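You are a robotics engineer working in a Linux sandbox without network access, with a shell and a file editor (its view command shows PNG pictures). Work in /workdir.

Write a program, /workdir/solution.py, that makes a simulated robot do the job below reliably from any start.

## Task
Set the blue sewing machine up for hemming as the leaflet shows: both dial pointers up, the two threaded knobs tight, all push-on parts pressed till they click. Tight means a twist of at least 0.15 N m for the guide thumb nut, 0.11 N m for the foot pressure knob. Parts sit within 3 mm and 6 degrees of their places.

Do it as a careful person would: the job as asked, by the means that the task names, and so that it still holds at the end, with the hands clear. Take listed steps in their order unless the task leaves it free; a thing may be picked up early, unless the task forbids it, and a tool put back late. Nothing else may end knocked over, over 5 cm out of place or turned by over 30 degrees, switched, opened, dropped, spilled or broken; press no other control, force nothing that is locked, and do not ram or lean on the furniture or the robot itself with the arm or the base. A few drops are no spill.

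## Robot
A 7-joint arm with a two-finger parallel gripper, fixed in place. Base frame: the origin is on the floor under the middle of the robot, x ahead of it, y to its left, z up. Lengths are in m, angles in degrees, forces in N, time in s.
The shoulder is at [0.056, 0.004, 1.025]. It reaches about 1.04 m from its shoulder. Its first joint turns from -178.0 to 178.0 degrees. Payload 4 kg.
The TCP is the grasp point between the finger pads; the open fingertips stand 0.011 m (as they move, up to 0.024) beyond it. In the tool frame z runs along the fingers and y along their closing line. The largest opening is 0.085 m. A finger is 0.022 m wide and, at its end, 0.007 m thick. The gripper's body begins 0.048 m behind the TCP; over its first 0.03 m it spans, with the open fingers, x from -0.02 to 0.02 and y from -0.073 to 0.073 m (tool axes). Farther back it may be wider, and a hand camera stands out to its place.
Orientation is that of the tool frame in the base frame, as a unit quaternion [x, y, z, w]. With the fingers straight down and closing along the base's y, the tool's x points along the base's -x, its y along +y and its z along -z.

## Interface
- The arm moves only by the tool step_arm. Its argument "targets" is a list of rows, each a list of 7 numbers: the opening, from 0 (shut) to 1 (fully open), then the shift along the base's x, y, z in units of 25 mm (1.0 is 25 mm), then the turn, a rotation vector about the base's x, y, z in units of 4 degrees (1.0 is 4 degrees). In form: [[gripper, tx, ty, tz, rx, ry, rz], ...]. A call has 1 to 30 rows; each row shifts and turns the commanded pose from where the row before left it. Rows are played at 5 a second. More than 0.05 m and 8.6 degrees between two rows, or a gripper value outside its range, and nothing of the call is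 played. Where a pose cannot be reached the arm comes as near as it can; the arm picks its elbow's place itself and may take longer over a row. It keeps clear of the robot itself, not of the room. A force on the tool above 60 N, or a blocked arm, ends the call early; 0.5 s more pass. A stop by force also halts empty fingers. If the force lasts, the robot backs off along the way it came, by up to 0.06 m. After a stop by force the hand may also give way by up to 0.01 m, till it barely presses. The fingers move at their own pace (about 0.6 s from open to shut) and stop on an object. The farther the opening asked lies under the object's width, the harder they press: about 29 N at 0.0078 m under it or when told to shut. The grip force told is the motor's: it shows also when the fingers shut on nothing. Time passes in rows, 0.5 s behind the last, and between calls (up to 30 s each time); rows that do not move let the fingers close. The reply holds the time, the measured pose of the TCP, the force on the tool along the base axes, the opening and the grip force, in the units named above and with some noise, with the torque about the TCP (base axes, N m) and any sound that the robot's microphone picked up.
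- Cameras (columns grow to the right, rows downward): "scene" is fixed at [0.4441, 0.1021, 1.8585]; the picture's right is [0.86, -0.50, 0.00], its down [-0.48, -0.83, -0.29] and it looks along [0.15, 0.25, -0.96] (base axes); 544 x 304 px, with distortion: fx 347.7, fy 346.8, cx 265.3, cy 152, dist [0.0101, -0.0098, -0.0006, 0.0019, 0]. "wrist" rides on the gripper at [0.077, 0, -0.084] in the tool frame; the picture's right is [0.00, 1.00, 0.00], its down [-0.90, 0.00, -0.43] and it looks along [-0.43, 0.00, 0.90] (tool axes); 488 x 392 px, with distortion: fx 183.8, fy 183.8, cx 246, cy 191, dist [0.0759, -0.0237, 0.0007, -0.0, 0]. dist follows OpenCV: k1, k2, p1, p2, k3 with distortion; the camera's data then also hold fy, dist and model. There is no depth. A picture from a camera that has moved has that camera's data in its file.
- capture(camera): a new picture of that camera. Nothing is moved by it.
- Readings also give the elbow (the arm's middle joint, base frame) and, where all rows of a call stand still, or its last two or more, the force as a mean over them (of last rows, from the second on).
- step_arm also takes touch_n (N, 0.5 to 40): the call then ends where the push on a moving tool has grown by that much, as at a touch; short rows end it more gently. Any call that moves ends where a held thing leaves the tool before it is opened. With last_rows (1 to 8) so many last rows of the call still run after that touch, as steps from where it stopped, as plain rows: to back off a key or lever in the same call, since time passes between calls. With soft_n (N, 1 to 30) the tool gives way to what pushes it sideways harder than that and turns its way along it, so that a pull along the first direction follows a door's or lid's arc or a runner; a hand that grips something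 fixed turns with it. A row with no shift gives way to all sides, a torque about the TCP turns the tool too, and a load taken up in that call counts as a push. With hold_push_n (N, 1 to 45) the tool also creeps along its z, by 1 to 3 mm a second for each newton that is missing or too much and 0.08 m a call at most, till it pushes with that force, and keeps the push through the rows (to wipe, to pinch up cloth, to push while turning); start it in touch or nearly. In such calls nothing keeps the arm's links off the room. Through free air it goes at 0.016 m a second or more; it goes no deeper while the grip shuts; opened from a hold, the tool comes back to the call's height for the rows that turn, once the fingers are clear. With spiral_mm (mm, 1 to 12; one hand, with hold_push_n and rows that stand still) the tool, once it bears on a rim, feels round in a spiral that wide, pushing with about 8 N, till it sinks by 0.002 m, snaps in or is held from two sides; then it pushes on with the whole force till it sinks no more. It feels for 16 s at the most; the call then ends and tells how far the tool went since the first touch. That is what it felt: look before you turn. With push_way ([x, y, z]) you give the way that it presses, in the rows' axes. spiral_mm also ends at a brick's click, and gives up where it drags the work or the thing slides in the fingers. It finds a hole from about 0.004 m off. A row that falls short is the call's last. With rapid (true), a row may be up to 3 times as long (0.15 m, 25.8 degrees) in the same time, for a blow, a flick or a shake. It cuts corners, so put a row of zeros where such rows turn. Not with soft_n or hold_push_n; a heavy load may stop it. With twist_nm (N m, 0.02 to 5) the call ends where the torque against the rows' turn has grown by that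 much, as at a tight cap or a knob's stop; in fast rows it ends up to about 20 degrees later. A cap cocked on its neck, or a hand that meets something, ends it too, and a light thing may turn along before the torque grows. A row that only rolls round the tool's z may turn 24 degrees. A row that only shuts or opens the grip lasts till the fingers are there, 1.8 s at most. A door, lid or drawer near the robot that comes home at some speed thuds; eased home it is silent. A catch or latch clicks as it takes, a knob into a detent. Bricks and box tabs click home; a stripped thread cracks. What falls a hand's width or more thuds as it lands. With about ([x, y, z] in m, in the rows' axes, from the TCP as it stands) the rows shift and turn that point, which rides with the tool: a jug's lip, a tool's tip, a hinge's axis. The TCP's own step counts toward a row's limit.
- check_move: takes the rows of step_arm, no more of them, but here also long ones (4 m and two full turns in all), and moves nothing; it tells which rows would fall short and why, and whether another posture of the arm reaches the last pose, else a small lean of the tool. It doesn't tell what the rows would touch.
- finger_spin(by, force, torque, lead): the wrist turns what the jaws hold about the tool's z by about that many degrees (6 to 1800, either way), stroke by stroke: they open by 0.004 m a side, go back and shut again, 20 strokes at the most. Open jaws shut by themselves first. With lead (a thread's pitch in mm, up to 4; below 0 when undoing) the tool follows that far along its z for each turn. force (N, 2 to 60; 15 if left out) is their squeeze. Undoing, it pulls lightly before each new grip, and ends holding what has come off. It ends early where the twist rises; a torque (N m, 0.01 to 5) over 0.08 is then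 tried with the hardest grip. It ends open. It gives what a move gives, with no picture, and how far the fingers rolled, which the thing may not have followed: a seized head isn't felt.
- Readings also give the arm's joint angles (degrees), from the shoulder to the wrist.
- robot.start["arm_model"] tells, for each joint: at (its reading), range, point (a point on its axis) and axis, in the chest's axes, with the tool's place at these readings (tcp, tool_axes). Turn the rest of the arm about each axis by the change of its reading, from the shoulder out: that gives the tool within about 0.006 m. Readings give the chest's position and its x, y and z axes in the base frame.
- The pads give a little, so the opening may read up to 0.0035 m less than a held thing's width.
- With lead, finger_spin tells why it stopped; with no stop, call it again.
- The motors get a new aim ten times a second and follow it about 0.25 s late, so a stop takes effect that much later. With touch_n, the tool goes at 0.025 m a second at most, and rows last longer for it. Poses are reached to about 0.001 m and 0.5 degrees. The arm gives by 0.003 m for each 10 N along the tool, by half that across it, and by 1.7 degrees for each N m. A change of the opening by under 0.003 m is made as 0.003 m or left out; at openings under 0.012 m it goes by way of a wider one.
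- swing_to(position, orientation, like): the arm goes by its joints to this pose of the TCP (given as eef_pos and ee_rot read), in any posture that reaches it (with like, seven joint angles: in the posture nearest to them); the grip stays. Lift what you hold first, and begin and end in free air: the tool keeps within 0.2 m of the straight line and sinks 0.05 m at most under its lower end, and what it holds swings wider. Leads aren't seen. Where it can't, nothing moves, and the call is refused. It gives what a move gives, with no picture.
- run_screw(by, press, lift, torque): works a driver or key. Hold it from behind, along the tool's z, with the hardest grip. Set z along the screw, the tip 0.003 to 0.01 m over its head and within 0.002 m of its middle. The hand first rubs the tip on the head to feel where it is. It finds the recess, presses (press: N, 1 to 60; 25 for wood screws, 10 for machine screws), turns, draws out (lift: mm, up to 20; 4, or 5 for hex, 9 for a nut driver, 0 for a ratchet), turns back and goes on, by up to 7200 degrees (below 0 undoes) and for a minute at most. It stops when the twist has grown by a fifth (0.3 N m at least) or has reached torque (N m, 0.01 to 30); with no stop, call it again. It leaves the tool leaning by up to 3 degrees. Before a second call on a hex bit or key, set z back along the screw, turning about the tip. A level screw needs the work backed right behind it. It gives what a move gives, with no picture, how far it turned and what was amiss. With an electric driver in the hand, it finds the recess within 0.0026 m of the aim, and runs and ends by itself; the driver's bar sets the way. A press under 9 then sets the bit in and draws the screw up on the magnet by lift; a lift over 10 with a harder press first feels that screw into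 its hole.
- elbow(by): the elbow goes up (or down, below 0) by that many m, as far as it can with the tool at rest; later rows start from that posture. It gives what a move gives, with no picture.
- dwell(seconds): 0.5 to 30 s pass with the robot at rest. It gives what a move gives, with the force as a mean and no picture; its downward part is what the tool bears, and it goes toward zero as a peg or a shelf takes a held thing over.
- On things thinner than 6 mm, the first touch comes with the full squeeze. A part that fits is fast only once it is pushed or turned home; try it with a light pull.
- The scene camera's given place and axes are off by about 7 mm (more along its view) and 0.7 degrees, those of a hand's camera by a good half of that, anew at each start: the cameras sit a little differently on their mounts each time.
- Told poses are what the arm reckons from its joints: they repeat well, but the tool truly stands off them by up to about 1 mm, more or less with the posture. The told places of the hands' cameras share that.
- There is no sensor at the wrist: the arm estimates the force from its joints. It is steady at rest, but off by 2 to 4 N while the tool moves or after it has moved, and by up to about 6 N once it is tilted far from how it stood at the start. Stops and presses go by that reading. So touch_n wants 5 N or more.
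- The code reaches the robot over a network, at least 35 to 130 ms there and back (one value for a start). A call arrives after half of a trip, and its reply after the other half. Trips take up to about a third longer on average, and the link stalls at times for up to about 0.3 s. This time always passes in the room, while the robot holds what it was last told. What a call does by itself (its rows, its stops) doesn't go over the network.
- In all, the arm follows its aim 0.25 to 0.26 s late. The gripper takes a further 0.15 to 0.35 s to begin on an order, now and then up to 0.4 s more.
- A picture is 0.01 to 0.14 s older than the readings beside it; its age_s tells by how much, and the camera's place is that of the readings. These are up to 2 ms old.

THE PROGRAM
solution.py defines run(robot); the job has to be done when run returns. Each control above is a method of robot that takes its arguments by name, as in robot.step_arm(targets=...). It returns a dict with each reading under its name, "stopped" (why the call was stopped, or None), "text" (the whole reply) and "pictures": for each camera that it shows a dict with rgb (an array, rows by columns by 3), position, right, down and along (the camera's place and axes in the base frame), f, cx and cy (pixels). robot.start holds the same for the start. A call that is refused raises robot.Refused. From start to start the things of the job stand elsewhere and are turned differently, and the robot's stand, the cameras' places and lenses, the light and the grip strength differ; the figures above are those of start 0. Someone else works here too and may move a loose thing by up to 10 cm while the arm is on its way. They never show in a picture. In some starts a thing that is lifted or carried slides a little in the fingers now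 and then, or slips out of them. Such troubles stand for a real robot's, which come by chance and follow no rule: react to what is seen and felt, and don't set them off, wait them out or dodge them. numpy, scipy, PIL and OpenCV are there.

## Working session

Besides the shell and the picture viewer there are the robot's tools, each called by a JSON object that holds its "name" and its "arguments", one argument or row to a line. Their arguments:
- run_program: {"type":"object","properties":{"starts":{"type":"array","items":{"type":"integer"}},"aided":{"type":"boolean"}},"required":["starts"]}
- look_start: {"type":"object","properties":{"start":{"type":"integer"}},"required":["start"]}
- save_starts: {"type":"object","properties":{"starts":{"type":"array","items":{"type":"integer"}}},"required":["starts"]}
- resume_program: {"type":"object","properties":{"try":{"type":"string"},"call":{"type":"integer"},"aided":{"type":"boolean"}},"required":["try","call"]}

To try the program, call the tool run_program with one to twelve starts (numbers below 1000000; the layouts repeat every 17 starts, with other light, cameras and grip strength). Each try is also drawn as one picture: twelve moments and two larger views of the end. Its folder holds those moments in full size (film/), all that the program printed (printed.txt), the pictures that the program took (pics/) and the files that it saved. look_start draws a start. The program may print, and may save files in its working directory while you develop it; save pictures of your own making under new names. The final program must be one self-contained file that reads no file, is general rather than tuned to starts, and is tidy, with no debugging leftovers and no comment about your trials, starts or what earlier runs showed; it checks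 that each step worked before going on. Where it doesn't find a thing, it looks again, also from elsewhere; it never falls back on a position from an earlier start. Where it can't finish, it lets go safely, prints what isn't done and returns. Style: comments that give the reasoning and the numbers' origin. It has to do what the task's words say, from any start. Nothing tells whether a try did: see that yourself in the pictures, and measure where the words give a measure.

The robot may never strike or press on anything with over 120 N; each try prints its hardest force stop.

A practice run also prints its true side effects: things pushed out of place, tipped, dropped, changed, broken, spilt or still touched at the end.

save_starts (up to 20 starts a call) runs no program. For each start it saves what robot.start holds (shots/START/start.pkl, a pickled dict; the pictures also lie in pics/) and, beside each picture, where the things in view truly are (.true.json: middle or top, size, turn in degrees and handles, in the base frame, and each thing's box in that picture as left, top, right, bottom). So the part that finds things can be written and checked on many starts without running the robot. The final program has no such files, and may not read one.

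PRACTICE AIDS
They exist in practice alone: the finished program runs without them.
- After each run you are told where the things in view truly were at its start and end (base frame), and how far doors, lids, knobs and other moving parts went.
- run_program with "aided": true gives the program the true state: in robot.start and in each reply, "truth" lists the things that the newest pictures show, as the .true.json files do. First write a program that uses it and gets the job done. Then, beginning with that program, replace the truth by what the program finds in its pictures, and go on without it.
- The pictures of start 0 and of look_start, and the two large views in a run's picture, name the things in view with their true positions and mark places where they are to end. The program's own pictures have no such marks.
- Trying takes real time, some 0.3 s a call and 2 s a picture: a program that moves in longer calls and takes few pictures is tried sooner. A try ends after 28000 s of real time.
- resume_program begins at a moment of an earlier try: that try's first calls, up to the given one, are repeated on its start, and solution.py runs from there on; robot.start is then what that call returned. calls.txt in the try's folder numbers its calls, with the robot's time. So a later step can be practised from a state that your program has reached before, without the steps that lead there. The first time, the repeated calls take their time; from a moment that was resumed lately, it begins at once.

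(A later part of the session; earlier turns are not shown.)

```bash
cd /workdir; cat src/d_vision.py src/e_parts.py src/f_sight.py
```

```text
# ------------------------------------------------------------------- vision
# An outline is an n x 4 x 3 array. For each of its points it holds the place, the
# direction of the edge, the outward direction, and the weights of red, green and
# blue by which the inside exceeds the outside (all zero where that is not known).

ANY, DARKER, LIGHTER = (0, 0, 0), (-0.6, -0.6, -0.6), (0.6, 0.6, 0.6)
LESS_BLUE, LESS_YELLOW = (1, 0, -1), (-0.5, 0, 1)


def outline(points, along, out, contrast):
    return np.stack(np.broadcast_arrays(points, unit(along), unit(out), np.array(contrast, float)), 1)


def ring(radius, z, x=0.0, y=0.0, contrast=ANY):
    count = int(np.clip(radius / 0.0004, 10, 48))
    out = turn(Z, np.arange(count) * 360 / count)[:, :3, 0]
    return outline([x, y, z] + radius * out, np.cross(Z, out), out, contrast)


def line(a, b, out, contrast=ANY, step=0.004):
    a, b = np.array(a, float), np.array(b, float)
    count = max(3, int(np.linalg.norm(b - a) / step))
    return outline(a + (np.arange(count)[:, None] + 1) / (count + 1) * (b - a), b - a, out, contrast)


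def polygon(corners, z, contrast=ANY, step=0.004):
    """A level outline through corners that run anticlockwise."""
    corners = np.c_[corners, np.full(len(corners), z)]
    return np.vstack([line(a, b, np.cross(b - a, Z), contrast, step)
                      for a, b in zip(corners, np.roll(corners, -1, 0))])


def rectangle(x, y, z, contrast=ANY, step=0.004):
    return polygon([(x[0], y[0]), (x[1], y[0]), (x[1], y[1]), (x[0], y[1])], z, contrast, step)


def moved(pose, edges):
    edges = edges.copy()
    edges[:, :3] = edges[:, :3] @ pose[:3, :3].T
    edges[:, 0] += pose[:3, 3]
    return edges


def contour(solid, eye):
    """The outline of a solid as seen from `eye`: a box's edges, or a cylinder's rims and flanks."""
    x, y, z = solid.half
    if solid.rounding:
        eye = apply(inverse(solid.frame), eye)
        aside = np.degrees(np.arccos(x / max(x, np.hypot(*eye[:2]))))
        corners = x * turn(Z, heading(eye) + np.array([-aside, aside]))[:, :3, 0]
        edges = [ring(x, -z), ring(x, z)]
    else:
        corners = np.array([(-x, -y, 0), (x, -y, 0), (x, y, 0), (-x, y, 0)])
        edges = [polygon(corners[:, :2], height, step=0.003) for height in (-z, z)]
    if z > 0.003:
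        edges += [line(corner - z * Z, corner + z * Z, corner, step=0.002) for corner in corners]
    return moved(solid.frame, np.vstack(edges))


def silhouette(solids, eye):
    """Those edges of a thing that stand against its background, as seen from `eye`."""
    edges = np.vstack([contour(solid, eye) for solid in solids])
    sight = unit(edges[:, 0] - eye)
    aside = 0.0008 * unit(np.cross(edges[:, 1], sight))
    rays = edges[:, 0] + np.arange(-0.04, 0.04, 0.0015)[:, None, None] * sight
    one, other = (distance_to(solids, rays + offset).min(0) < 0.0002 for offset in (aside, -aside))
    return edges[one != other]


def glint(solid):
    """The bright band along the top of a shiny cylinder that lies along x."""
    (x, _, z), (radius, _, half) = solid.frame[:3, 3], solid.half
    return rectangle((x - half, x + half), (-0.55 * radius, 0.55 * radius), z + 0.9 * radius, LIGHTER, 0.0015)


class View:
    """A picture with its camera. From the arm's readings a wrist picture knows the hand in it."""

    def __init__(self, picture, reading=None, mount=np.eye(4)):
        self.rgb = picture["rgb"].astype(np.float32)
        self.focal = np.array([picture["f"], picture.get("fy", picture["f"])])
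        self.centre = np.array([picture["cx"], picture["cy"]])
        self.dist = np.array(picture.get("dist", np.zeros(5)))
        self.told = shift(picture["position"])
        axes = np.array([picture["right"], picture["down"], picture["along"]]).T
        self.told[:3, :3] = Rotation.from_matrix(axes).as_matrix()
        self.hand = []
        if reading:
            # Counting from the TCP's reading keeps seeing and moving in one frame.
            self.tool = self.told @ inverse(CAMERA)
            self.tool[:3, 3] = reading["eef_pos"]
            self.told, self.posture = self.tool @ CAMERA, np.array(reading["joint angles"])
            gap = reading["finger_gap"]
            self.hand = [solid.placed(self.tool) for solid in fingers(gap) + hand_body(gap)]
        self.news = np.ones(self.rgb.shape[:2], np.float32)  # where edges count; see `compare`
        self.seat(mount)
        self.mask_hand()

    def seat(self, mount):
        """Correct the camera's told pose by how it truly sits on its mount."""
        self.pose = self.told @ mount
        self.eye = self.pose[:3, 3]

    def mask_hand(self):
        self.free = self.uncovered(self.hand, 4)

    def uncovered(self, solids, margin):
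        """A mask of the pixels on which none of the solids shows."""
        covered = np.zeros(self.rgb.shape[:2], np.uint8)
        for solid in solids:
            points = solid.points(max(0.008, solid.half.max() / 6))
            points = points[(points - self.eye) @ self.pose[:3, 2] > 0.02]
            if len(points):
                cv2.fillConvexPoly(covered, cv2.convexHull(self.project(points).astype(np.int32)), 1)
        free = 1 - cv2.dilate(covered, np.ones((2 * margin + 1,) * 2)).astype(np.float32)
        free[:3] = free[-3:] = free[:, :3] = free[:, -3:] = 0
        return free

    def compare(self, earlier, anyway):
        """Let only those edges count that are new since an earlier picture from the same place,
        or that lie on the solids `anyway`. The arm comes back to within two pixels."""
        now, then = (np.log(cv2.GaussianBlur(view.rgb, (0, 0), 1.0) + 12) for view in (self, earlier))
        now, near = now - np.median(now - then), np.ones((5, 5))
        changed = np.maximum(now - cv2.dilate(then, near), cv2.erode(then, near) - now).max(2) > 0.07
        self.news = np.maximum(cv2.dilate(np.float32(changed), np.ones((7, 7))), 1 - self.uncovered(anyway, 4))

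    def project(self, points):
        """Pixels of base-frame points; those behind or far beside land outside."""
        local = (points - self.eye) @ self.pose[:3, :3]
        flat = local[..., :2] / np.maximum(local[..., 2:], 1e-3)
        r2 = np.minimum((flat ** 2).sum(-1, keepdims=True), 3.0)
        k1, k2, p1, p2, k3 = self.dist
        cross = 2 * flat[..., :1] * flat[..., 1:]
        bent = (flat * (1 + r2 * (k1 + r2 * (k2 + r2 * k3)))
                + cross * [p1, p2] + (r2 + 2 * np.minimum(flat ** 2, 3.0)) * [p2, p1])
        return bent * self.focal + self.centre

    def sample(self, pixels, image=None, method=cv2.INTER_LINEAR):
        grid = np.clip(pixels, -99, 9999).reshape(len(pixels), -1, 2).astype(np.float32)
        values = cv2.remap(self.rgb if image is None else image, grid, None, method)
        return values.reshape(pixels.shape[:-1] + values.shape[2:])

    def sees(self, points, solids=()):
        """Which points are in the picture, and hidden neither by the hand nor by a solid."""
        seen = self.sample(self.project(points), self.free) > 0.99
        if seen.any() and len(solids):
            away = np.r_[0.002:0.02:0.003, 0.02:0.3:0.012][:, None, None]
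            towards = self.eye - points[seen]
            rays = points[seen] + away * unit(towards)
            before = away[..., 0] < np.linalg.norm(towards, axis=-1)
            seen[seen] = ~((distance_to(solids, rays) < -0.0006) & before).any(0)
        return seen

    def trace(self, edges, reach):
        """Look across each outline point for the strongest edge within `reach` pixels.
        Gives its pixel, the normal there, and how clearly (0 to 1) it runs as it should."""
        at = self.project(edges[:, 0])
        along = unit(self.project(edges[:, 0] + 1e-4 * edges[:, 1]) - at)
        normal = along[:, ::-1] * [1, -1]
        outward = self.project(edges[:, 0] + 1e-4 * edges[:, 2]) - at
        normal *= np.where((normal * outward).sum(1, keepdims=True) < 0, -1, 1)
        steps = np.arange(-reach - 1, reach + 1.01, 0.25)
        grid = (at[:, None, None] + steps[:, None, None] * normal[:, None, None]
                + np.array([[-0.8], [0], [0.8]]) * along[:, None, None])
        profile = self.sample(grid, method=cv2.INTER_CUBIC).mean(2)
        drop = (profile[:, :-6] - profile[:, 6:]) / (profile.mean(1, keepdims=True) + 12)
        strength = np.where(edges[:, 3].any(1)[:, None], np.einsum("nsc,nc->ns", drop, edges[:, 3]),
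                            np.linalg.norm(drop, axis=2))
        peak = strength[:, 1:-1].argmax(1) + 1
        low, top, high = (strength[np.arange(len(at)), peak + k] for k in (-1, 0, 1))
        between = np.clip(0.5 * (low - high) / np.minimum(low - 2 * top + high, -1e-9), -1, 1)
        found = at + (steps[peak + 3] + 0.25 * between)[:, None] * normal
        ends = self.sample(found[:, None] + np.array([[-0.75], [0.75]]) * along[:, None])
        lengthwise = np.linalg.norm((ends[:, 0] - ends[:, 1]) / (ends.mean(1) + 12), axis=1)
        clear = np.clip(1 - (2 * lengthwise ** 2 + 0.05 ** 2) / np.maximum(top, 0.01) ** 2, 0, 1)
        return found, normal, clear * (top >= np.maximum(low, high)) * self.sample(found, self.news)


def fit_edges(scene, spread, reaches):
    """Find the unknowns for which the outlines of `scene(unknowns)`, pairs of view and
    outline, lie on the pictures' edges. `spread` is how far each may be from zero.
    Gives the unknowns and, for each pair, the share of points that lie on an edge."""
    values, probes = np.zeros(len(spread)), np.diag(spread) / 100
    for reach in reaches:
        traced = [view.trace(edges, reach) for view, edges in scene(values)]

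        def gaps(values):
            return [((view.project(edges[:, 0]) - at) * normal).sum(1)
                    for (view, edges), (at, normal, _) in zip(scene(values), traced)]

        gap, clear = np.concatenate(gaps(values)), np.concatenate([trace[2] for trace in traced])
        slopes = np.array([np.concatenate(gaps(values + probe)) - gap for probe in probes]).T * 100
        change = np.zeros(len(spread))
        for _ in range(8):
            # Points that caught a wrong edge lose their weight; a pixel is good to about 0.5.
            weight = 4 * clear / (1 + ((gap + slopes @ change) / max(0.4, reach / 4)) ** 2)
            change = -np.linalg.solve(slopes.T * weight @ slopes + np.eye(len(spread)),
                                      slopes.T * weight @ gap + values / spread)
        values = values + change * spread
    return values, np.array([np.mean(np.sqrt(trace[2]) * np.exp(-gap ** 4))
                             for gap, trace in zip(gaps(values), traced)])


def freedom(*spreads):
    """The moves for `align`: shifts along and turns (radians) about a thing's own axes."""
    return np.diag(spreads)[np.flatnonzero(spreads)]


def align(views, outline_from, pose, moves, solids=(), reaches=(2.5, 1.5)):
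    """Lay a thing's outline, which may depend on where it is seen from, on the pictures. `moves`
    are the likely changes of its pose. Gives the pose and the share of the outline that fits."""
    shown = [(view, outline_from(apply(inverse(pose), view.eye))) for view in views]
    shown = [(view, edges[view.sees(moved(pose, edges)[:, 0], solids)]) for view, edges in shown]
    shown = [(view, seen) for view, seen in shown if len(seen) >= 6]
    if not shown:
        return pose, 0.0

    def scene(values):
        return [(view, moved(pose @ nudge(values @ moves), seen)) for view, seen in shown]

    values, shares = fit_edges(scene, np.ones(len(moves)), reaches)
    return pose @ nudge(values @ moves), np.average(shares, weights=[len(seen) for _, seen in shown])


# ---------------------------------------------------------------- the parts
# A part's frame stands under its middle as it lies there, z up.

@dataclass
class Look:
    """What a part looks like."""
    edges: np.ndarray  # its outline
    top: float  # height of the face by which it is sought
    face: np.ndarray  # points of that face
    colour: tuple  # usual value and spread of each of the `shades` there
    hole: float = 0.0  # log of the brightness in its middle against that of the face
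    turns: int = 0  # after how many degrees its outline repeats; 0 if it is round
    depth: float = 0.007  # how far under `top` its edges count in a search
    bulky: bool = False  # its outline is a silhouette, which changes with the point of view


# Redness, yellowness and lightness against the table, as medians over many pictures.
BLACK = ((-0.05, -0.05, -0.8), (0.12, 0.08, 0.55))
CREAM = ((-0.03, 0.02, 0.4), (0.08, 0.05, 0.45))
IVORY = ((-0.03, 0.12, 0.4), (0.08, 0.04, 0.45))
STEEL = ((-0.08, -0.04, 0.3), (0.08, 0.035, 0.55))
BRASS = ((0.15, 0.58, 0.1), (0.1, 0.17, 0.6))
AMBER = ((0.2, 0.9, 0.0), (0.12, 0.35, 0.5))
RED = ((0.9, -0.62, -0.4), (0.22, 0.2, 0.4))
BLUE = ((-0.29, -0.32, -0.75), (0.12, 0.12, 0.45))
WOOD = ((0.12, 0.22, 0.25), (0.1, 0.1, 0.4))


def round_look(radius, top, colour, bore=0.0, hole=0.0, more=(), contrast=ANY, foot=False):
    """A round part with a flat top, perhaps with a bore. Where top and side are of one
    shade, the edge of its `foot` shows better than the near edge of its top."""
    rings = ([ring(radius, z, contrast=contrast) for z in (top, 0)[:1 + foot]]
             + [ring(bore, top)] * bool(bore) + list(more))
    return Look(np.vstack(rings), top, ring((radius + bore) / 2, top)[:, 0], colour, hole)


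def dial_look(colour):
    pointer = polygon([(0.0035, -0.005), (0.02, 0), (0.0035, 0.005)], 0.018, DARKER, 0.0015)
    return replace(round_look(0.021, 0.018, colour, more=[pointer]), turns=360)


def flat_look(x, y, top, colour, more, turns, step=0.004):
    """A part with a rectangular top."""
    face = rectangle(np.add(x, (0.004, -0.004)), np.add(y, (0.004, -0.004)), top)[:, 0]
    return Look(np.vstack([rectangle(x, y, top, step=step), *more]), top, face, colour, np.nan, turns)


ALL_ROUND = tuple(range(-180, 180, 15))
LEANS = (0, -12, 12, -24, 24, -36, 36, -48)


@dataclass(frozen=True)
class Hold:
    """Where the fingers take a part."""
    width: float  # between the pads
    low: float  # height of the lowest fingertip
    sides: tuple = ALL_ROUND  # azimuths from which the hand may come
    x: float = 0.0
    play: float = 0.006  # how far the pads may be set off along their width
    on_corner: bool = False  # a leaning hand has its lowest corner right on the axis

    def grasps(self, lean, aside):
        """The tool pose for each side. The more the hand leans, the nearer the pads'
        lowest corner comes to the part's axis, so that they keep a long contact."""
        pose, side = pointing_down(0.0, lean), np.sign(lean)
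        offset = FINGER_HALF * np.cos(np.radians(lean)) * max(0, 1 - abs(lean) / 50) * (not self.on_corner)
        corner = apply(pose, [side * FINGER_HALF, 0, fingertip(self.width)])
        pose = shift([side * offset + aside, 0, self.low] - corner) @ pose
        return shift(self.x * X) @ turn(Z, np.array(self.sides, float)) @ pose


@dataclass(eq=False)
class Part:
    name: str
    shape: list  # solids
    look: Look
    seat: np.ndarray = None  # where it belongs, in the machine's frame
    entry: float = 0.0  # how far before its seat it meets its pin or socket
    holds: tuple = ()  # the first serves to fit it, the others only to move it
    leans: tuple = LEANS  # of the hand, for fitting it
    rests: float = 0.0  # height of its foot over the table, where it lies
    drop: float = 0.0  # it is let go this much early: over a narrow well, or on top of its thread
    clicks: bool = False
    twist: float = 0.0  # N m, if it is screwed on
    feel: tuple = None  # x and z of the spot where a fingertip can feel that it is seated
    falls: tuple = (90, 180)  # tilts about its y at which it rests, and looks other than upright
    waist: tuple = None  # x, z and width of the place where it is taken when it has fallen
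    shiny: tuple = ()  # the solids that glint when it lies; their rims are lost in reflections
    inner: np.ndarray = field(default_factory=lambda: np.eye(4))  # see `fallen`

    @property
    def keyed(self):
        return self.look.turns > 0

    @property
    def height(self):
        return cloud(self.shape)[:, 2].max()

    @property
    def radius(self):
        return np.linalg.norm(cloud(self.shape)[:, :2], axis=1).max()

    def at(self, pose):
        return [solid.placed(pose) for solid in self.shape]

    def outline(self, eye):
        """Its edges as seen from a point of its frame."""
        return silhouette(self.shape, eye) if self.look.bulky else self.look.edges


def disc(name, radius, height, look, seat, entry, low, **more):
    usual = dict(holds=(Hold(2 * radius, low),), feel=(0, height), waist=(0, height / 2, 2 * radius))
    return Part(name, look=look, seat=seat, entry=entry,
                **{"shape": [cylinder(radius, (0, height))], **usual, **more})


def reel(radius, core, height, flange):
    return [cylinder(radius, (0, flange)), cylinder(core, (flange, height - flange)),
            cylinder(radius, (height - flange, height))]


def on_top(hole, height):
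    return shift([COVER_HOLES[hole], 0.0003, TOP + height])


def on_front(height):
    """A dial's seat: its face to the front and its pointer, the part's x, up."""
    return shift([DIAL_X, FRONT - 0.002, height]) @ turn(X, 90.0) @ turn(Z, 90.0)


CASE = disc("bobbin case", 0.016, 0.0145, round_look(0.016, 0.0145, BLACK, 0.0113, np.nan, foot=True),
            shift([*WELL, 0.036]), 0.015, 0.008, drop=0.0115, feel=(0.0135, 0.0145))
BOBBIN = disc("wound bobbin", 0.0102, 0.012, round_look(0.0102, 0.012, IVORY, 0.0029, -0.6),
              shift([*WELL, 0.0375]), 0.0135, 0.005, drop=0.0095, falls=(90,))
LID = Part("bobbin cover",
           [box((-0.023, 0.023), (-0.027, 0.027), (0, 0.004)),
            box((-0.002, 0.002), (-0.012, 0.012), (0.004, 0.012))],
           flat_look((-0.023, 0.023), (-0.027, 0.027), 0.004, STEEL, [], 180, 0.003),
           shift([*WELL, WELL_RIM]), 0.004, (Hold(0.004, 0.0055, (-90, 90), play=0),), rests=0.012,
           clicks=True, feel=(0, 0.012), falls=(159, 180), waist=(0, 0.002, 0.054))
GUIDE = Part("hem guide",
             [box((-0.036, 0.039), (-0.011, 0.011), (0, 0.003)),
              box((-0.039, -0.036), (-0.028, 0.028), (0, 0.016))],
             flat_look((-0.036, 0.039), (-0.011, 0.011), 0.003, STEEL,
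                       [ring(0.0035, 0.003, 0.0023), ring(0.003, 0.003, 0.0293),
                        rectangle((-0.039, -0.036), (-0.028, 0.028), 0.016)], 360, 0.003),
             shift([STUD[0] - 0.0015, STUD[1], BED]), 0.016,
             (Hold(0.003, 0.005, (-90, 90), -0.0375, 0.012), Hold(0.056, 0.002, (0, 180), -0.0375, 0)),
             feel=(0.041, 0.003), falls=(190,), waist=(-0.0375, 0.008, 0.056))
NUT = disc("guide thumb nut", 0.0115, 0.011, round_look(0.0113, 0.011, BRASS, 0.0033, -0.6, foot=True),
           shift([*STUD, BED + 0.003]), 0.013, 0.003, leans=(24, 30, -24, -36), drop=0.006, twist=0.15,
           feel=(-0.007, 0.011), falls=(90,))
LENGTH_DIAL = disc("length dial", 0.0215, 0.018, dial_look(RED), on_front(LOWER_SHAFT), 0.011, 0.004,
                   leans=(-24, -36, -48, -60), clicks=True)
STITCH_DIAL = replace(LENGTH_DIAL, name="stitch dial", look=dial_look(CREAM), seat=on_front(UPPER_SHAFT))
HANDWHEEL = disc("small handwheel", 0.0275, 0.022, round_look(0.027, 0.022, CREAM, 0.0115, -0.1),
                 shift([RIGHT + 0.0068, KNOB_STUD[1], UPPER_SHAFT]) @ turn(Y, 90.0), 0.0155, 0.004,
                 leans=(-36, -48, -56, -64), clicks=True)
COVER = Part("top cover", [box((-0.109, 0.109), (-0.028, 0.028), (0, 0.012))],
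             flat_look((-0.109, 0.109), (-0.028, 0.028), 0.012, CREAM,
                       [ring(r, 0.012, x + 0.001, contrast=DARKER)
                        for x, r in zip(COVER_HOLES, (0.0065, 0.0055) * 2)], 360, 0.006),
             shift([-0.0014, 0.0003, TOP]), 0.026,
             tuple(Hold(0.056, 0.003, (0, 180), x, 0) for x in (0.028, 0, -0.028)),
             feel=(-0.068, 0.012), falls=())
KNOB = disc("foot pressure knob", 0.0125, 0.018,
            round_look(0.012, 0.018, BLACK, contrast=DARKER, foot=True),
            shift([*KNOB_STUD, TOP]), 0.011, 0.006, drop=0.006, twist=0.11)
POST = Part("thread guide post",
            [cylinder(0.003, (0, 0.0103)), cylinder(0.008, (0.0103, 0.014)), cylinder(0.004, (0.014, 0.027)),
             cylinder(0.007, (0.027, 0.0335)), cylinder(0.0075, (0.0335, 0.0373))],
            round_look(0.0075, 0.037, STEEL, more=[ring(0.008, 0.014)]),
            on_top(0, 0.002), 0.01, (Hold(0.015, 0.022),), rests=0.008, clicks=True,
            feel=(0, 0.037), falls=(90,), waist=(0, 0.032, 0.015), shiny=(0, 1, 2, 4))
TENSION = disc("tension wheel", 0.0115, 0.014, round_look(0.0113, 0.014, AMBER, foot=True),
               on_top(1, 0.013), 0.007, 0.004, clicks=True)
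BARE_BOBBIN = disc("bare steel bobbin", 0.01, 0.012, round_look(0.0101, 0.012, STEEL, 0.0029, -0.6),
                   on_top(3, 0.013), 0.013, 0.002, shape=reel(0.01, 0.005, 0.012, 0.0015),
                   feel=None, falls=(90,), shiny=(0, 1, 2))
SPOOL_PIN = Part("spool pin",
                 [cylinder(0.003, (0, 0.0103)), cylinder(0.009, (0.0103, 0.014)),
                  cylinder(0.0033, (0.014, 0.075)), cylinder(0.002, (0.075, 0.087))],
                 replace(round_look(0.009, 0.014, CREAM, contrast=LESS_YELLOW), hole=np.nan),
                 on_top(2, 0.002), 0.01, (Hold(0.0065, 0.016, play=0),), rests=0.008, clicks=True,
                 feel=(0, 0.087), falls=(95.5,), waist=(0, 0.03, 0.0065))
FELT = disc("spool felt", 0.016, 0.005, round_look(0.016, 0.005, RED, 0.0038, np.nan, foot=True),
            on_top(2, 0.015), 0.074, 0.0, holds=(Hold(0.032, 0.0003, play=0, on_corner=True),),
            rests=0.012, feel=None, falls=())
SPOOL = Part("hemming thread spool", reel(0.016, 0.0145, 0.056, 0.003),
             round_look(0.016, 0.056, IVORY, 0.0036, -0.6),
             on_top(2, 0.02), 0.069, (Hold(0.032, 0.03), Hold(0.032, 0.042)),
             falls=(90,), waist=(0, 0.028, 0.0305))
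CAP = Part("spool cap", [cylinder(0.0167, (0, 0.004)), cylinder(0.0075, (0.004, 0.014))],
           replace(round_look(0.0165, 0.004, BLUE, more=[ring(0.0023, 0.014, contrast=DARKER)]), hole=np.nan),
           on_top(2, 0.076), 0.011, (Hold(0.015, 0.005),), clicks=True,
           feel=(0, 0.014), falls=(132.6, 180), waist=(0, 0.002, 0.0334))

# In the order of the leaflet.
PARTS = (CASE, BOBBIN, LID, GUIDE, NUT, LENGTH_DIAL, STITCH_DIAL, HANDWHEEL, COVER, KNOB,
         POST, TENSION, BARE_BOBBIN, SPOOL_PIN, FELT, SPOOL, CAP)
DIALS = (LENGTH_DIAL, STITCH_DIAL)
PEGGED = (POST, SPOOL_PIN)  # these two stand only in their holes in the rack
# The parts that lie raised are on a wooden rack with two decks.
RACK = Part("rack", [box((-0.06, 0.06), (-0.06, 0.06), (0, 0.012)), box((-0.06, 0.06), (0.02, 0.06), (0, 0.019))],
            flat_look((-0.0585, 0.0585), (0.0205, 0.0595), 0.018, WOOD,
                      [rectangle((-0.0585, 0.052), (-0.056, 0.0205), 0.012, step=0.006)], 360, 0.006))


def fallen(part, tilt):
    """A part that has tipped over about its y, described as a part of its own. Its frame
    stands level under the waist, and `inner` is the pose of the true part in it."""
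    x, z, width = part.waist
    inner = turn(Y, float(tilt)) @ shift([-x, 0, -z])
    rise = -cloud(part.at(inner))[:, 2].min()
    inner = shift(rise * Z) @ inner
    shape = part.at(inner)
    if tilt == 180 and part is not LID:  # all but the case show their socket underneath
        socket = (0.0033, -0.6) if part is not CASE else (0.0, 0.0)
        look = round_look(width / 2 - 0.0003, part.height, part.look.colour, *socket,
                          foot=part in (CASE, KNOB, TENSION))
    else:
        edges = np.vstack([glint(shape[k]) for k in part.shiny] or [silhouette(shape, 0.3 * Z)])
        edges = edges[edges[:, 2, 2] > -0.3]  # the lower halves of its rims are hidden
        # Points well inside it show its colour from wherever it is seen.
        core = cloud([Solid(solid.frame, solid.half / 2, solid.rounding / 2) for solid in shape], 0.005)
        look = Look(edges, edges[:, 0, 2].max(), core, part.look.colour, np.nan, 360, 1.0, not part.shiny)
    hold = Hold(width, max(0.0015, rise - 0.01), (0, 180) if look.turns else ALL_ROUND, play=0)
    return replace(part, shape=shape, look=look, holds=(hold,), inner=inner, rests=0.0)


STANCES = {part: [part] + [fallen(part, tilt) for tilt in part.falls] for part in PARTS}


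def stance_of(part, pose):
    """The way in which a part lies at this pose, and the level frame of that stance."""
    tilt = angle_between(pose[:3, 2], Z)
    stance = min(STANCES[part], key=lambda stance: abs(angle_between(stance.inner[:3, 2], Z) - tilt))
    return stance, pose @ inverse(stance.inner)


# ------------------------------------------------------- finding the machine

MACHINE_EDGES = np.vstack([
    rectangle((-0.103, 0.103), (-0.022, 0.022), TOP, DARKER, 0.007),  # the black patch
    ring(0.0167, WELL_RIM, *WELL, LESS_BLUE),
    rectangle((-0.1725, -0.0973), (-0.0489, 0.0011), BED + 0.0006, LESS_BLUE),  # needle plate
])
# The far edge and the tip of each open finger's pad, in the tool frame.
FINGER_EDGES = np.vstack([
    edge for y, tip in ((-OPEN / 2, fingertip(OPEN)), (OPEN / 2, fingertip(OPEN)))
    for edge in (line((-FINGER_HALF, y, -0.022), (-FINGER_HALF, y, tip), -X, DARKER),
                 line((-FINGER_HALF, y, tip), (0.008, y, tip), Z, DARKER, 0.003))])


def level_grid(frame, x, y, step):
    """Points of a level rectangle in a frame, row by row along y."""
    grid = np.meshgrid(np.arange(*x, step), np.arange(*y, step), [0.0])
    return apply(frame, np.stack(grid, -1)[:, :, 0])


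def spot_machine(view, centre, half, yaws):
    """Seek the machine's top, a black patch in a blue frame, within `half` of `centre`.
    Gives a score (0.6 to 1 for the machine, under 0.3 for anything else) and its pose."""
    step = 0.004
    grid = level_grid(flat_pose(*centre, TABLE + TOP), *[(-half - 0.17, half + 0.17)] * 2, step)
    pixels = view.project(grid)
    rgb, free = view.sample(pixels), view.sample(pixels, view.free)
    log = np.log(rgb + 10)
    light = np.where(free > 0.5, log.mean(2), np.log(100)).astype(np.float32)
    # Blue paint has about as much blue as red and green; the warm room has far less.
    blue = (np.clip((log[..., 2] - log[..., 0] + 0.17) / 0.12, 0, 1) * (rgb.sum(2) > 120)
            * np.clip((log[..., 2] - log[..., 1] + 0.22) / 0.08, 0, 1) * free)
    best = (0.0, None)
    for yaw in yaws:
        x, y, _ = np.moveaxis(apply(turn(Z, -yaw), level_grid(np.eye(4), *[(-0.172, 0.174)] * 2, step)), 2, 0)
        patch = (abs(x) < 0.1) & (abs(y) < 0.019)
        frame = (x > -0.165) & (x < 0.11) & (abs(y) < 0.032) & ((abs(x) > 0.105) | (abs(y) > 0.024))
        patch, frame = (np.float32(mask / mask.sum()) for mask in (patch, frame))
        score = (np.clip(cv2.filter2D(light, -1, frame - patch), 0, 1.2)
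                 * np.clip(cv2.filter2D(blue, -1, frame - patch / 2), 0, 1)
                 * (grid @ turn(Z, yaw)[:3, 1] > 0))  # it faces its user
        at = np.unravel_index(score.argmax(), score.shape)
        if score[at] > best[0]:
            best = (score[at], flat_pose(*grid[at][:2], TABLE, yaw))
    return best


def calibrate(views, machine, mount, reaches):
    """Fit the machine's pose and the camera's seat to all views at once. The machine's
    edges fix the camera's turn; the open fingers fix its place against the hand.
    Gives both, and the share of the machine's outline that fits."""
    solids = [solid.placed(machine) for solid in MACHINE + FITTINGS]
    shown = [(view, MACHINE_EDGES[view.sees(moved(machine, MACHINE_EDGES)[:, 0], solids)]) for view in views]
    shown = [(view, edges) for view, edges in shown if len(edges) > 25]

    def poses(values):
        return machine @ nudge(np.r_[values[:3], 0, 0, values[3]]), mount @ nudge(values[4:])

    def scene(values):
        pose, seat = poses(values)
        for view in views:
            view.seat(seat)
        return ([(view, moved(pose, edges)) for view, edges in shown]
                + [(view, moved(view.tool, FINGER_EDGES)) for view in views])

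    # The arm's reckoning of heights is off by up to 2 mm, which only many views can show.
    spread = [0.01, 0.01, 0.002 if len(views) > 1 else 1e-5, 0.03] + [0.004] * 3 + [0.006] * 3
    values, shares = fit_edges(scene, np.array(spread), reaches)
    scene(values)
    return *poses(values), shares[:len(shown)].mean() if shown else 0.0
```

```bash
cd /workdir; cat src/f_tfinder.py src/g_plan.py src/h_lookout.py
```

```text
# --------------------------------------------------------- finding the parts

CONVINCING = 0.3
SHADES = np.array([[1, -1, 0], [-0.75, 1.75, -1], [1 / 3, 1 / 3, 1 / 3]])


def shades(rgb):
    """Redness, yellowness and lightness, which a change of light only shifts."""
    return np.log(rgb + 6) @ SHADES.T


def table_shades(views, machine):
    """The bare table round the machine is what the parts' colours are measured against."""
    spots = level_grid(machine, (-0.2, 0.25), (-0.27, 0.15), 0.02).reshape(-1, 3)
    solids = [solid.placed(machine) for solid in MACHINE]
    return np.median(np.vstack([shades(view.sample(view.project(spots)))[view.sees(spots, solids)]
                                for view in views]), 0)


@dataclass
class Sighting:
    part: Part
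    pose: np.ndarray
    score: float  # up to 1; see CONVINCING


class Finder:
    """Seeks parts in a level rectangle, in one view or in many at once."""

    STEP = 0.0015

    def __init__(self, views, frame, x, y, solids, table):
        self.views, self.frame, self.solids, self.table = views, frame, solids, table
        self.corner = np.array([x[0], y[0]])
        # Projecting every fourth point is enough; the others are interpolated.
        self.grid = level_grid(frame @ shift([1.5 * self.STEP, 1.5 * self.STEP, 0]), x, y, 4 * self.STEP)
        self.masks = [view.free * view.uncovered(solids, 1) for view in views]
        self.fields = {}

    def field(self, height):
        """The edges of all views, laid over each other on a level at this height. Only what
        truly is at that height adds up. Angles are doubled, so light and dark count alike."""
        if height not in self.fields:
            total, weights = 0, 0
            grid = self.grid + height * Z
            for view, mask in zip(self.views, self.masks):
                away = np.linalg.norm(view.eye - grid, axis=2)
                steep = np.clip(((view.eye[2] - grid[..., 2]) / away - 0.5) / 0.4, 0, 1)
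                layers = np.dstack([view.project(grid), steep / away ** 2, away / view.focal[0] / self.STEP])
                layers = cv2.resize(layers.astype(np.float32), None, fx=4, fy=4)
                pixels, weight, coarseness = layers[..., :2], layers[..., 2], layers[..., 3]
                level = np.log(view.sample(pixels, cv2.GaussianBlur(view.rgb, (0, 0), 0.6)) + 12)
                dx, dy = (cv2.Sobel(level, -1, *order, scale=1 / 8) for order in ((1, 0), (0, 1)))
                doubled = np.dstack([(dx * dx - dy * dy).sum(2), 2 * (dx * dy).sum(2)])
                faint = (0.05 / np.maximum(coarseness, 1)) ** 2
                weight = weight * (view.sample(pixels, mask) > 0.99)
                doubled *= (view.sample(pixels, view.news) / (np.linalg.norm(doubled, axis=2) + faint))[..., None]
                total += doubled * weight[..., None]
                weights += weight
            self.fields[height] = total / np.maximum(weights, 0.5)[..., None]
        return self.fields[height]

    def candidates(self, part, foot, count):
        """The poses at which the edges best follow the outline of the part's top."""
        look = part.look
        edges = look.edges[np.abs(look.edges[:, 0, 2] - look.top) < look.depth]
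        under = np.trunc((look.top - edges[:, 0, 2]) / 0.007) * 0.009
        levels = np.round((foot + look.top - under) / 0.003) * 0.003
        half = int(part.radius / self.STEP) + 2
        best, best_yaw = np.full(self.field(levels[0]).shape[:2], -1.0), 0.0
        for yaw in np.arange(0, look.turns or 1, np.degrees(0.003 / part.radius)):
            fit = 0
            for level in set(levels):
                turned = moved(turn(Z, yaw), edges[levels == level])
                columns, rows = (np.round(turned[:, 0, :2] / self.STEP).astype(int) + half).T
                twice = 2 * np.radians(heading(turned[:, 1]) + 90)
                kernel = np.zeros((2 * half + 1, 2 * half + 1, 2), np.float32)
                np.add.at(kernel, (rows, columns), np.c_[np.cos(twice), np.sin(twice)] / len(edges))
                fit += sum(cv2.filter2D(self.field(level)[..., k], -1, kernel[..., k],
                                        borderType=cv2.BORDER_CONSTANT) for k in (0, 1))
            best_yaw, best = np.where(fit > best, yaw, best_yaw), np.maximum(best, fit)
        rows, columns = np.nonzero((best == cv2.dilate(best, np.ones((9, 9)))) & (best > 0.15))
        return [self.frame @ flat_pose(*self.corner + self.STEP * np.array([columns[k], rows[k]]),
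                                       foot, best_yaw[rows[k], columns[k]])
                for k in np.argsort(-best[rows, columns])[:count]]

    def search(self, part, foot, count=10):
        sightings = [judge(part, pose, self.views, self.solids, self.table)
                     for pose in self.candidates(part, foot, count)]
        return sorted(sightings, key=lambda sighting: -sighting.score)


def strangeness(part, pose, views, solids, table):
    """How unlike the part's colours those at this pose are, in squared spreads."""
    look, costs, holes = part.look, [], []
    points = apply(pose, np.vstack([look.top * Z, look.face]))
    # The face may be in shadow or in a glare, where the picture's channels run into their limit.
    usual, spread = np.array(look.colour)
    gains = np.arange(-1.5, 2.01, 0.1)
    full = table + usual + gains[:, None] * Z
    expected = shades(np.clip(np.exp(full @ inverse(SHADES).T) - 6, 0, 253))
    left = np.linalg.norm(expected[:, :2], axis=1) / np.linalg.norm(full[:, :2], axis=1)
    tolerance = np.maximum(np.minimum(left, 1)[:, None] * spread * [1, 1, 0], [0.05, 0.03, 0.1])
    for view in views:
        seen, rgb = view.sees(points, solids), view.sample(view.project(points))
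        if seen.mean() > 0.25:
            face = shades(np.median(rgb[1:][seen[1:]], 0))
            misses = (face - expected) / tolerance
            costs.append(min(30, ((misses ** 2).sum(1) + (gains / spread[2]) ** 2).min()))
            holes += [shades(rgb[0])[2] - face[2]] * int(seen[0])
    hole = np.nan_to_num(max(np.median(holes), -0.7) - look.hole) if holes else 0.0
    return np.mean(costs or 30) + (hole / 0.22) ** 2


def judge(part, pose, views, solids, table):
    """Lay a part's outline on the views, and score outline and colours together."""
    views = [view for view in views if angle_between(view.eye - pose[:3, 3], pose[:3, 2]) < 58]
    views = sorted(views, key=lambda view: np.linalg.norm(view.eye - pose[:3, 3]))
    solids = [solid for solid in solids if solid.distance(pose[:3, 3]) < 0.25]
    views = [view for view in views if view.sees(apply(pose, part.look.face[::3]), solids).mean() > 0.25]
    if strangeness(part, pose, views, solids, table) > 25:
        return Sighting(part, pose, 0.0)
    pose, share = align(views[:4], part.outline, pose,
                        freedom(0.004, 0.004, 0, 0, 0, 0.1 * part.keyed), solids + part.at(pose))
    return Sighting(part, pose, share * np.exp(-strangeness(part, pose, views, solids, table) / 16))


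def assign(sightings):
    """Give each part the sighting that suits all of them best: no two parts in one place."""
    parts = list(dict.fromkeys(sighting.part for sighting in sightings))
    spots, chosen = [], {}
    for sighting in sorted(sightings, key=lambda sighting: -sighting.score):
        near = [np.linalg.norm(sighting.pose[:2, 3] - spot) < 0.012 for spot in spots] + [True]
        if near.index(True) == len(spots):
            spots.append(sighting.pose[:2, 3])
        chosen.setdefault((parts.index(sighting.part), near.index(True)), sighting)
    worth = np.zeros((len(parts), len(spots)))
    for pair, sighting in chosen.items():
        worth[pair] = np.log(max(sighting.score / CONVINCING, 1))
    return {chosen[pair].part: chosen[pair].pose
            for pair in zip(*linear_sum_assignment(worth, maximize=True)) if worth[pair] > 0}


# ------------------------------------------------------------ choosing grips

HOVER = 0.055  # from this far over a part the wrist camera sees it beyond the fingertips
STANDOFF = 0.025  # a held part waits this far before its pin or socket
PICK_PLAY, RELEASE_PLAY = 0.01, 0.005  # how much wider than the part the fingers open


@dataclass(eq=False)
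class Style:
    """How the hand stands on a part: its pose for each side from which it may come."""
    width: float
    sides: tuple
    grasps: np.ndarray
    cost: float = 0.0


@dataclass
class Approach:
    """The hand coming in on a straight line."""
    cost: float
    tool: np.ndarray  # its pose at the end
    way: np.ndarray  # from there back to the beginning
    gap: float  # between the fingers
    posture: np.ndarray  # the joints at the beginning


@dataclass
class Carry:
    """One way to take a part, with the approaches by which it can then be delivered."""
    width: float
    grasp: np.ndarray  # the tool in the frame of the part, once that is between the pads
    pick: Approach
    places: list  # the cheapest first

    @property
    def cost(self):
        return self.pick.cost + self.places[0].cost


def styles(holds, leans):
    return [Style(hold.width, hold.sides, hold.grasps(lean, aside), (lean / 56) ** 2 + 2 * bool(aside))
            for hold in holds for lean in leans
            for aside in (0.0, hold.play, -hold.play)[:3 if hold.play and abs(lean) <= 30 else 1]]


def spun(grasp, width):
    """The style of a grip that is already given, turned all round about z."""
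    return Style(width, ALL_ROUND, turn(Z, np.array(ALL_ROUND, float)) @ grasp)


def approaches(motion, solids, frame, distance, play, choice, roll=0.0):
    """For each style and each side, the approach down the z of a part's frame, if there is one.
    Those that leave the hand little room cost more. With `roll`, one finger goes lower."""
    near = [solid for solid in solids[1:] if solid.distance(frame[:3, 3]) < 0.2 + distance]
    found = {}
    for style in choice:
        gap = style.width + play
        tips, body = cloud(fingers(gap), 0.006), cloud(hand_body(gap))
        pads = shift((fingertip(gap) - 0.005) * Z)
        grasps = style.grasps @ pads @ turn(X, roll) @ inverse(pads)
        ways = np.stack([frame @ shift(share * distance * Z) @ grasps for share in (1, 0.5, 0)], 1)
        q, costs = motion.rate(solids, ways)
        for k in np.flatnonzero(np.isfinite(costs)):
            room = distance_to(near + solids[:1], apply(ways[k], body)).min() - 0.003
            if room >= 0:
                room = min(room, distance_to(near + solids[:bool(roll)], apply(ways[k], tips)).min() + 0.0005)
            if room >= 0:
                cost = costs[k] + style.cost + 3 * max(0, 1 - room / 0.012) ** 2 + bool(roll)
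                found.setdefault(style, {})[k] = Approach(cost, ways[k, -1], distance * frame[:3, 2], gap, q[k])
    return found


def by_cost(things):
    return sorted(things, key=lambda thing: thing.cost)


def listed(options):
    """The approaches of all styles, the cheapest first."""
    return by_cost(approach for sides in options.values() for approach in sides.values())


def cheapest(options, count):
    """Keep only the styles with the cheapest approaches."""
    return dict(sorted(options.items(), key=lambda pair: min(a.cost for a in pair[1].values()))[:count])


def carries(part, picks, places):
    """Join the approaches at both ends, the cheapest first. A part may be taken from one side
    and delivered from another if it looks the same after that turn."""
    found = []
    for style in (style for style in picks if style in places):
        joined = [Carry(style.width, inverse(part.inner) @ style.grasps[a], pick,
                        by_cost(place for b, place in places[style].items()
                                if (style.sides[b] - style.sides[a]) % (part.look.turns or 1) == 0))
                  for a, pick in picks[style].items()]
        found += by_cost(carry for carry in joined if carry.places)[:3]
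    return by_cost(found)


# -------------------------------------------------------------- looking round

# Places of the camera, in the machine's frame, from which the table is seen twice over.
SURVEY = ((-0.16, -0.2), (-0.38, -0.2), (-0.58, -0.1), (-0.4, 0.0), (-0.3, 0.13), (-0.1, 0.12),
          (0.08, 0.12), (0.27, 0.12), (0.24, -0.04), (0.26, -0.22), (0.05, -0.21))
REGION = (-0.54, 0.38), (-0.34, 0.27)  # where parts are sought, in the machine's frame
# A part that has fallen may roll farther over the table, or stay on the machine's bed or top.
DECKS = (box((-0.75, 0.42), (-0.31, 0.35), (-0.01, 0)), box((-0.189, 0.113), (-0.123, 0.044), (0, BED)),
         box((-0.169, RIGHT), (FRONT, 0.037), (BED, TOP)))
# Looks at the machine with the hand turned tell the camera's errors from the machine's pose.
CROSS_LOOKS = (((0.05, -0.1), 180), ((-0.12, -0.12), -60), ((-0.15, -0.06), 0))


def slab(height):
    """The table, and whatever may stand on it up to this height."""
    return box((-1.5, 1.5), (-1.5, 1.5), (0, TABLE + height))


class Lookout(Motion):
    """Knows where the machine and the parts are, and keeps that up to date."""

    def __init__(self, robot):
        super().__init__(robot)
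        self.machine = None
        self.mount = np.eye(4)  # how the wrist camera truly sits
        self.table = None  # the shades of the bare table
        self.places = {}  # the pose of each part that is neither lost nor in the hand
        self.last_seen = {}  # where each lost part went missing
        self.fitted = []  # the parts that are on the machine
        self.first_views = []  # those of the survey
        self.first_places = {}  # where the survey saw the parts
        self.doubts = []  # sightings that have led to nothing

    def solids(self, but=None):
        """All that is in the way; the table comes first."""
        return ([slab(0.0)] + [solid.placed(self.machine) for solid in MACHINE + FITTINGS + FURNITURE]
                + [solid for part, pose in self.places.items() if part is not but for solid in part.at(pose)])

    def snap(self):
        self.call("dwell", seconds=0.5)  # lets the arm settle and gives a fresh reading
        picture = self.robot.capture(camera="wrist")["pictures"]["wrist"]
        return View(picture, self.reading, self.mount)

    def look_from(self, spot, lowest=0.27, azimuth=90):
        """Look down from over a spot in the machine's frame, as low and as steeply as the
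        arm can. Gives a list with the view, or an empty one if there is no way."""
        # No part is taller than 0.1 m, and the look has to stay possible once all are fitted.
        solids = self.solids() + [slab(0.1)] * (not self.places)
        seats = [solid for part in PARTS for solid in part.at(self.machine @ part.seat)]
        choices = np.array([(height, azimuth + twist, lean) for height in lowest + 0.04 * np.arange(6)
                            for twist in range(-60, 61, 20) for lean in range(-45, 16, 10)])
        height, twist, lean = choices.T
        tools = self.machine @ pointing_down(twist, lean)
        eyes = apply(self.machine, np.c_[np.tile(spot, (len(tools), 1)), height])
        tools[:, :3, 3] = eyes - tools[:, :3, :3] @ CAMERA[:3, 3]
        q, cost = self.rate(solids, tools[:, None])
        cost += 15 * height + ((lean + 12) / 20) ** 2 + ((twist - azimuth) / 45) ** 2
        points = cloud(fingers(OPEN) + hand_body(OPEN), 0.016)
        cost[distance_to(solids + seats, apply(tools, points)).min(1) < 0.03] = np.inf
        for best in np.argsort(cost)[:3]:
            if np.isfinite(cost[best]) and self.travel(solids, tools[best], q[best]):
                self.grip(OPEN)
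                return [self.snap()]
        return []

    def look_again(self, part, earlier):
        """Repeat one of the survey's views, and mark what is new in it. Gives a list as above."""
        if not self.travel(self.solids(), earlier.tool, earlier.posture):
            return []
        self.grip(OPEN)
        view = self.snap()
        if part in self.first_places:
            view.compare(earlier, part.at(self.first_places[part]))
        return [view]

    def sightings(self):
        """Rough poses of the machine from the scene camera, the arm stepping aside in turn."""
        bearing = heading(self.tool[:3, 3] - self.arm.shoulder)
        for aside in (None, -60, 60, 0):
            if aside is not None:
                posture = high_posture(np.clip(bearing + aside, -100, 100), self.joints[6])
                self.travel([slab(0.28)], self.arm.forward(posture[None])[0][0], posture)
            view = View(self.robot.capture(camera="scene")["pictures"]["scene"])
            score, pose = spot_machine(view, (0.3, 0), 0.7, range(0, 360, 4))
            if score > (0.6 if aside is None else 0.4):
                yield pose

    def find_machine(self):
        """Find the machine and confirm it from close by. Gives that view."""
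        self.grip(OPEN)
        for self.machine in self.sightings():
            for view in self.look_from((-0.03, -0.08), lowest=0.39):
                yaw = heading(self.machine[:3, 0])
                score, pose = spot_machine(view, self.machine[:2, 3], 0.06, yaw + np.arange(-9, 9.1, 1.5))
                if score > 0.35:
                    pose, mount, share = calibrate([view], pose, np.eye(4), (12, 8, 4, 2))
                    if share > 0.5:
                        self.machine, self.mount = pose, mount
                        return view
        raise Trouble("the sewing machine was not found")

    def survey(self):
        """Look the whole table over, and calibrate the camera with all these views."""
        views = [self.find_machine()]
        for spot in SURVEY:
            views += self.look_from(spot)
        for spot, azimuth in CROSS_LOOKS:
            views += self.look_from(spot, azimuth=azimuth)
        self.machine, self.mount, _ = calibrate(views, self.machine, self.mount, (6, 3, 1.5, 1.5))
        for view in views:
            view.mask_hand()
        self.table = table_shades(views, self.machine)
        finder = Finder(views, self.machine, *REGION, [solid.placed(self.machine) for solid in MACHINE], self.table)
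        self.places = assign([sighting for part in (*PARTS, RACK) for foot in {part.rests, 0.0}
                              for sighting in finder.search(part, foot)])
        self.first_views, self.first_places = views, dict(self.places)

    def lose(self, part, where):
        self.places.pop(part, None)
        self.last_seen[part] = where
        if part in self.fitted:
            self.fitted.remove(part)

    def doubt(self, part):
        """The part may not be where or how it was seen: seek it anew, and trust that sighting less."""
        self.doubts.append(Sighting(*stance_of(part, self.places[part]), 0.0))
        self.lose(part, self.places[part][:3, 3])

    def trust(self, sighting):
        """A sighting's score, less for each time that the like of it has led to nothing."""
        stance, pose = sighting.part, sighting.pose
        return sighting.score * 0.6 ** sum(
            doubt.part is stance and np.linalg.norm(doubt.pose[:3, 3] - pose[:3, 3]) < 0.012
            and (not stance.keyed or angle_between(doubt.pose[:3, 0], pose[:3, 0]) < 30) for doubt in self.doubts)

    def take_as_fitted(self, part):
        self.places[part] = self.machine @ part.seat
        self.fitted.append(part)

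    def screens(self, part, ground):
        """What may hide a part that lies at the height of `ground` from the camera."""
        solids = [solid.placed(self.machine) for solid in MACHINE] + [
            solid for other, pose in self.places.items() if other is not part for solid in other.at(pose)]
        return [solid for solid in solids if cloud([solid], 1.0)[:, 2].max() > ground + 0.003]

    def sight(self, part, views, where, within):
        """The best sighting of a part near a place, however it lies: on the table, on the machine,
        on the rack or on the top cover."""
        decks = [solid.placed(self.machine) for solid in DECKS] + [
            solid for other in (RACK, COVER) if other in self.places for solid in other.at(self.places[other])]
        seat = self.machine @ part.seat
        sightings = [judge(part, seat, views, self.screens(part, seat[2, 3] + part.height), self.table)]
        for deck in decks:
            frame, edge = deck.frame @ shift(deck.half[2] * Z), deck.half[:2, None]
            limits = np.clip(apply(inverse(frame), where)[:2, None] + [-within, within], -edge, edge)
            if np.ptp(limits, axis=1).min() == 0:
                continue
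            limits += np.array([-1, 1]) * (max(part.radius, part.height) + 0.01)
            finder = Finder(views, frame, *limits, self.screens(part, frame[2, 3]), self.table)
            # The post and the spool pin stand only in the rack's holes.
            foot = self.machine[2, 3] + part.rests - frame[2, 3] if part in PEGGED else 0.0
            for stance in STANCES[part] if foot > -0.02 else STANCES[part][1:]:
                sightings += [sighting for sighting in finder.search(stance, foot * (stance is part), 24)
                              if deck.distance(sighting.pose[:3, 3]) < 0.004 + abs(foot)]
        # Where two stances look alike, the upright one is the likelier.
        return max(sightings, key=lambda sighting: self.trust(sighting) * (1 if sighting.part is part else 0.85))

    def search(self, part):
        """Seek a lost part among what has changed since the survey: first round where it went missing,
        then everywhere. If that leaves doubt, look at the likeliest place from three new sides."""
        where, views = self.last_seen.get(part, self.machine[:3, 3]), []
        best = Sighting(part, shift(where), 0.0)
        looks = sorted(self.first_views, key=lambda view: np.linalg.norm((view.eye - where)[:2]))
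        for some, within in ((looks[:4], 0.16), (looks[4:], 2.0)):
            views += [view for look in some for view in self.look_again(part, look)]
            best = self.sight(part, views, where, within) if views else best
            if self.trust(best) > 1.4 * CONVINCING:
                break
        else:
            where = best.pose[:3, 3] if self.trust(best) > CONVINCING / 2 else where
            x, y, z = apply(inverse(self.machine), where)
            views = [view for offset in ((0, -0.06), (-0.07, 0.05), (0.07, 0.05))
                     for view in self.look_from(np.add((x, y), offset), 0.25 + 0.6 * min(z, TOP))]
            if views:
                best = max(best, self.sight(part, views, where, 0.03), key=self.trust)
        if best.score < 0.8 * CONVINCING:
            self.doubts.append(best)
            raise Trouble("it was not found")
        self.places[part] = best.pose @ best.part.inner
        if np.linalg.norm((inverse(self.machine @ part.seat) @ self.places[part])[:3, 3] * [1, 1, 0.2]) < 0.004:
            self.take_as_fitted(part)

    def spot_again(self, part, view):
        """The pose of a loose part as this view shows it, or None if it is not where it was.
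        Where the view cannot tell, the known pose stands."""
        stance, frame = stance_of(part, self.places[part])
        screens = [solid for solid in self.screens(part, frame[2, 3] + 0.012)]
        if (angle_between(view.eye - frame[:3, 3], Z) > 55
                or view.sees(apply(frame, stance.look.face), screens).mean() < 0.4):
            return self.places[part]
        best = judge(stance, frame, [view], screens, self.table)
        if best.score < 2 * CONVINCING:
            span = (-stance.radius - 0.02, stance.radius + 0.02)
            others = [sighting for sighting in Finder([view], frame, span, span, screens, self.table).search(stance, 0.0)
                      if np.linalg.norm(sighting.pose[:3, 3] - frame[:3, 3]) < 0.012
                      and sighting.score > best.score + 0.1]
            best = others[0] if others else best
        if best.score < 0.6 * CONVINCING:
            return None
        return (best.pose if stance.keyed else flat_pose(*best.pose[:3, 3], heading(frame[:3, 0]))) @ stance.inner
```

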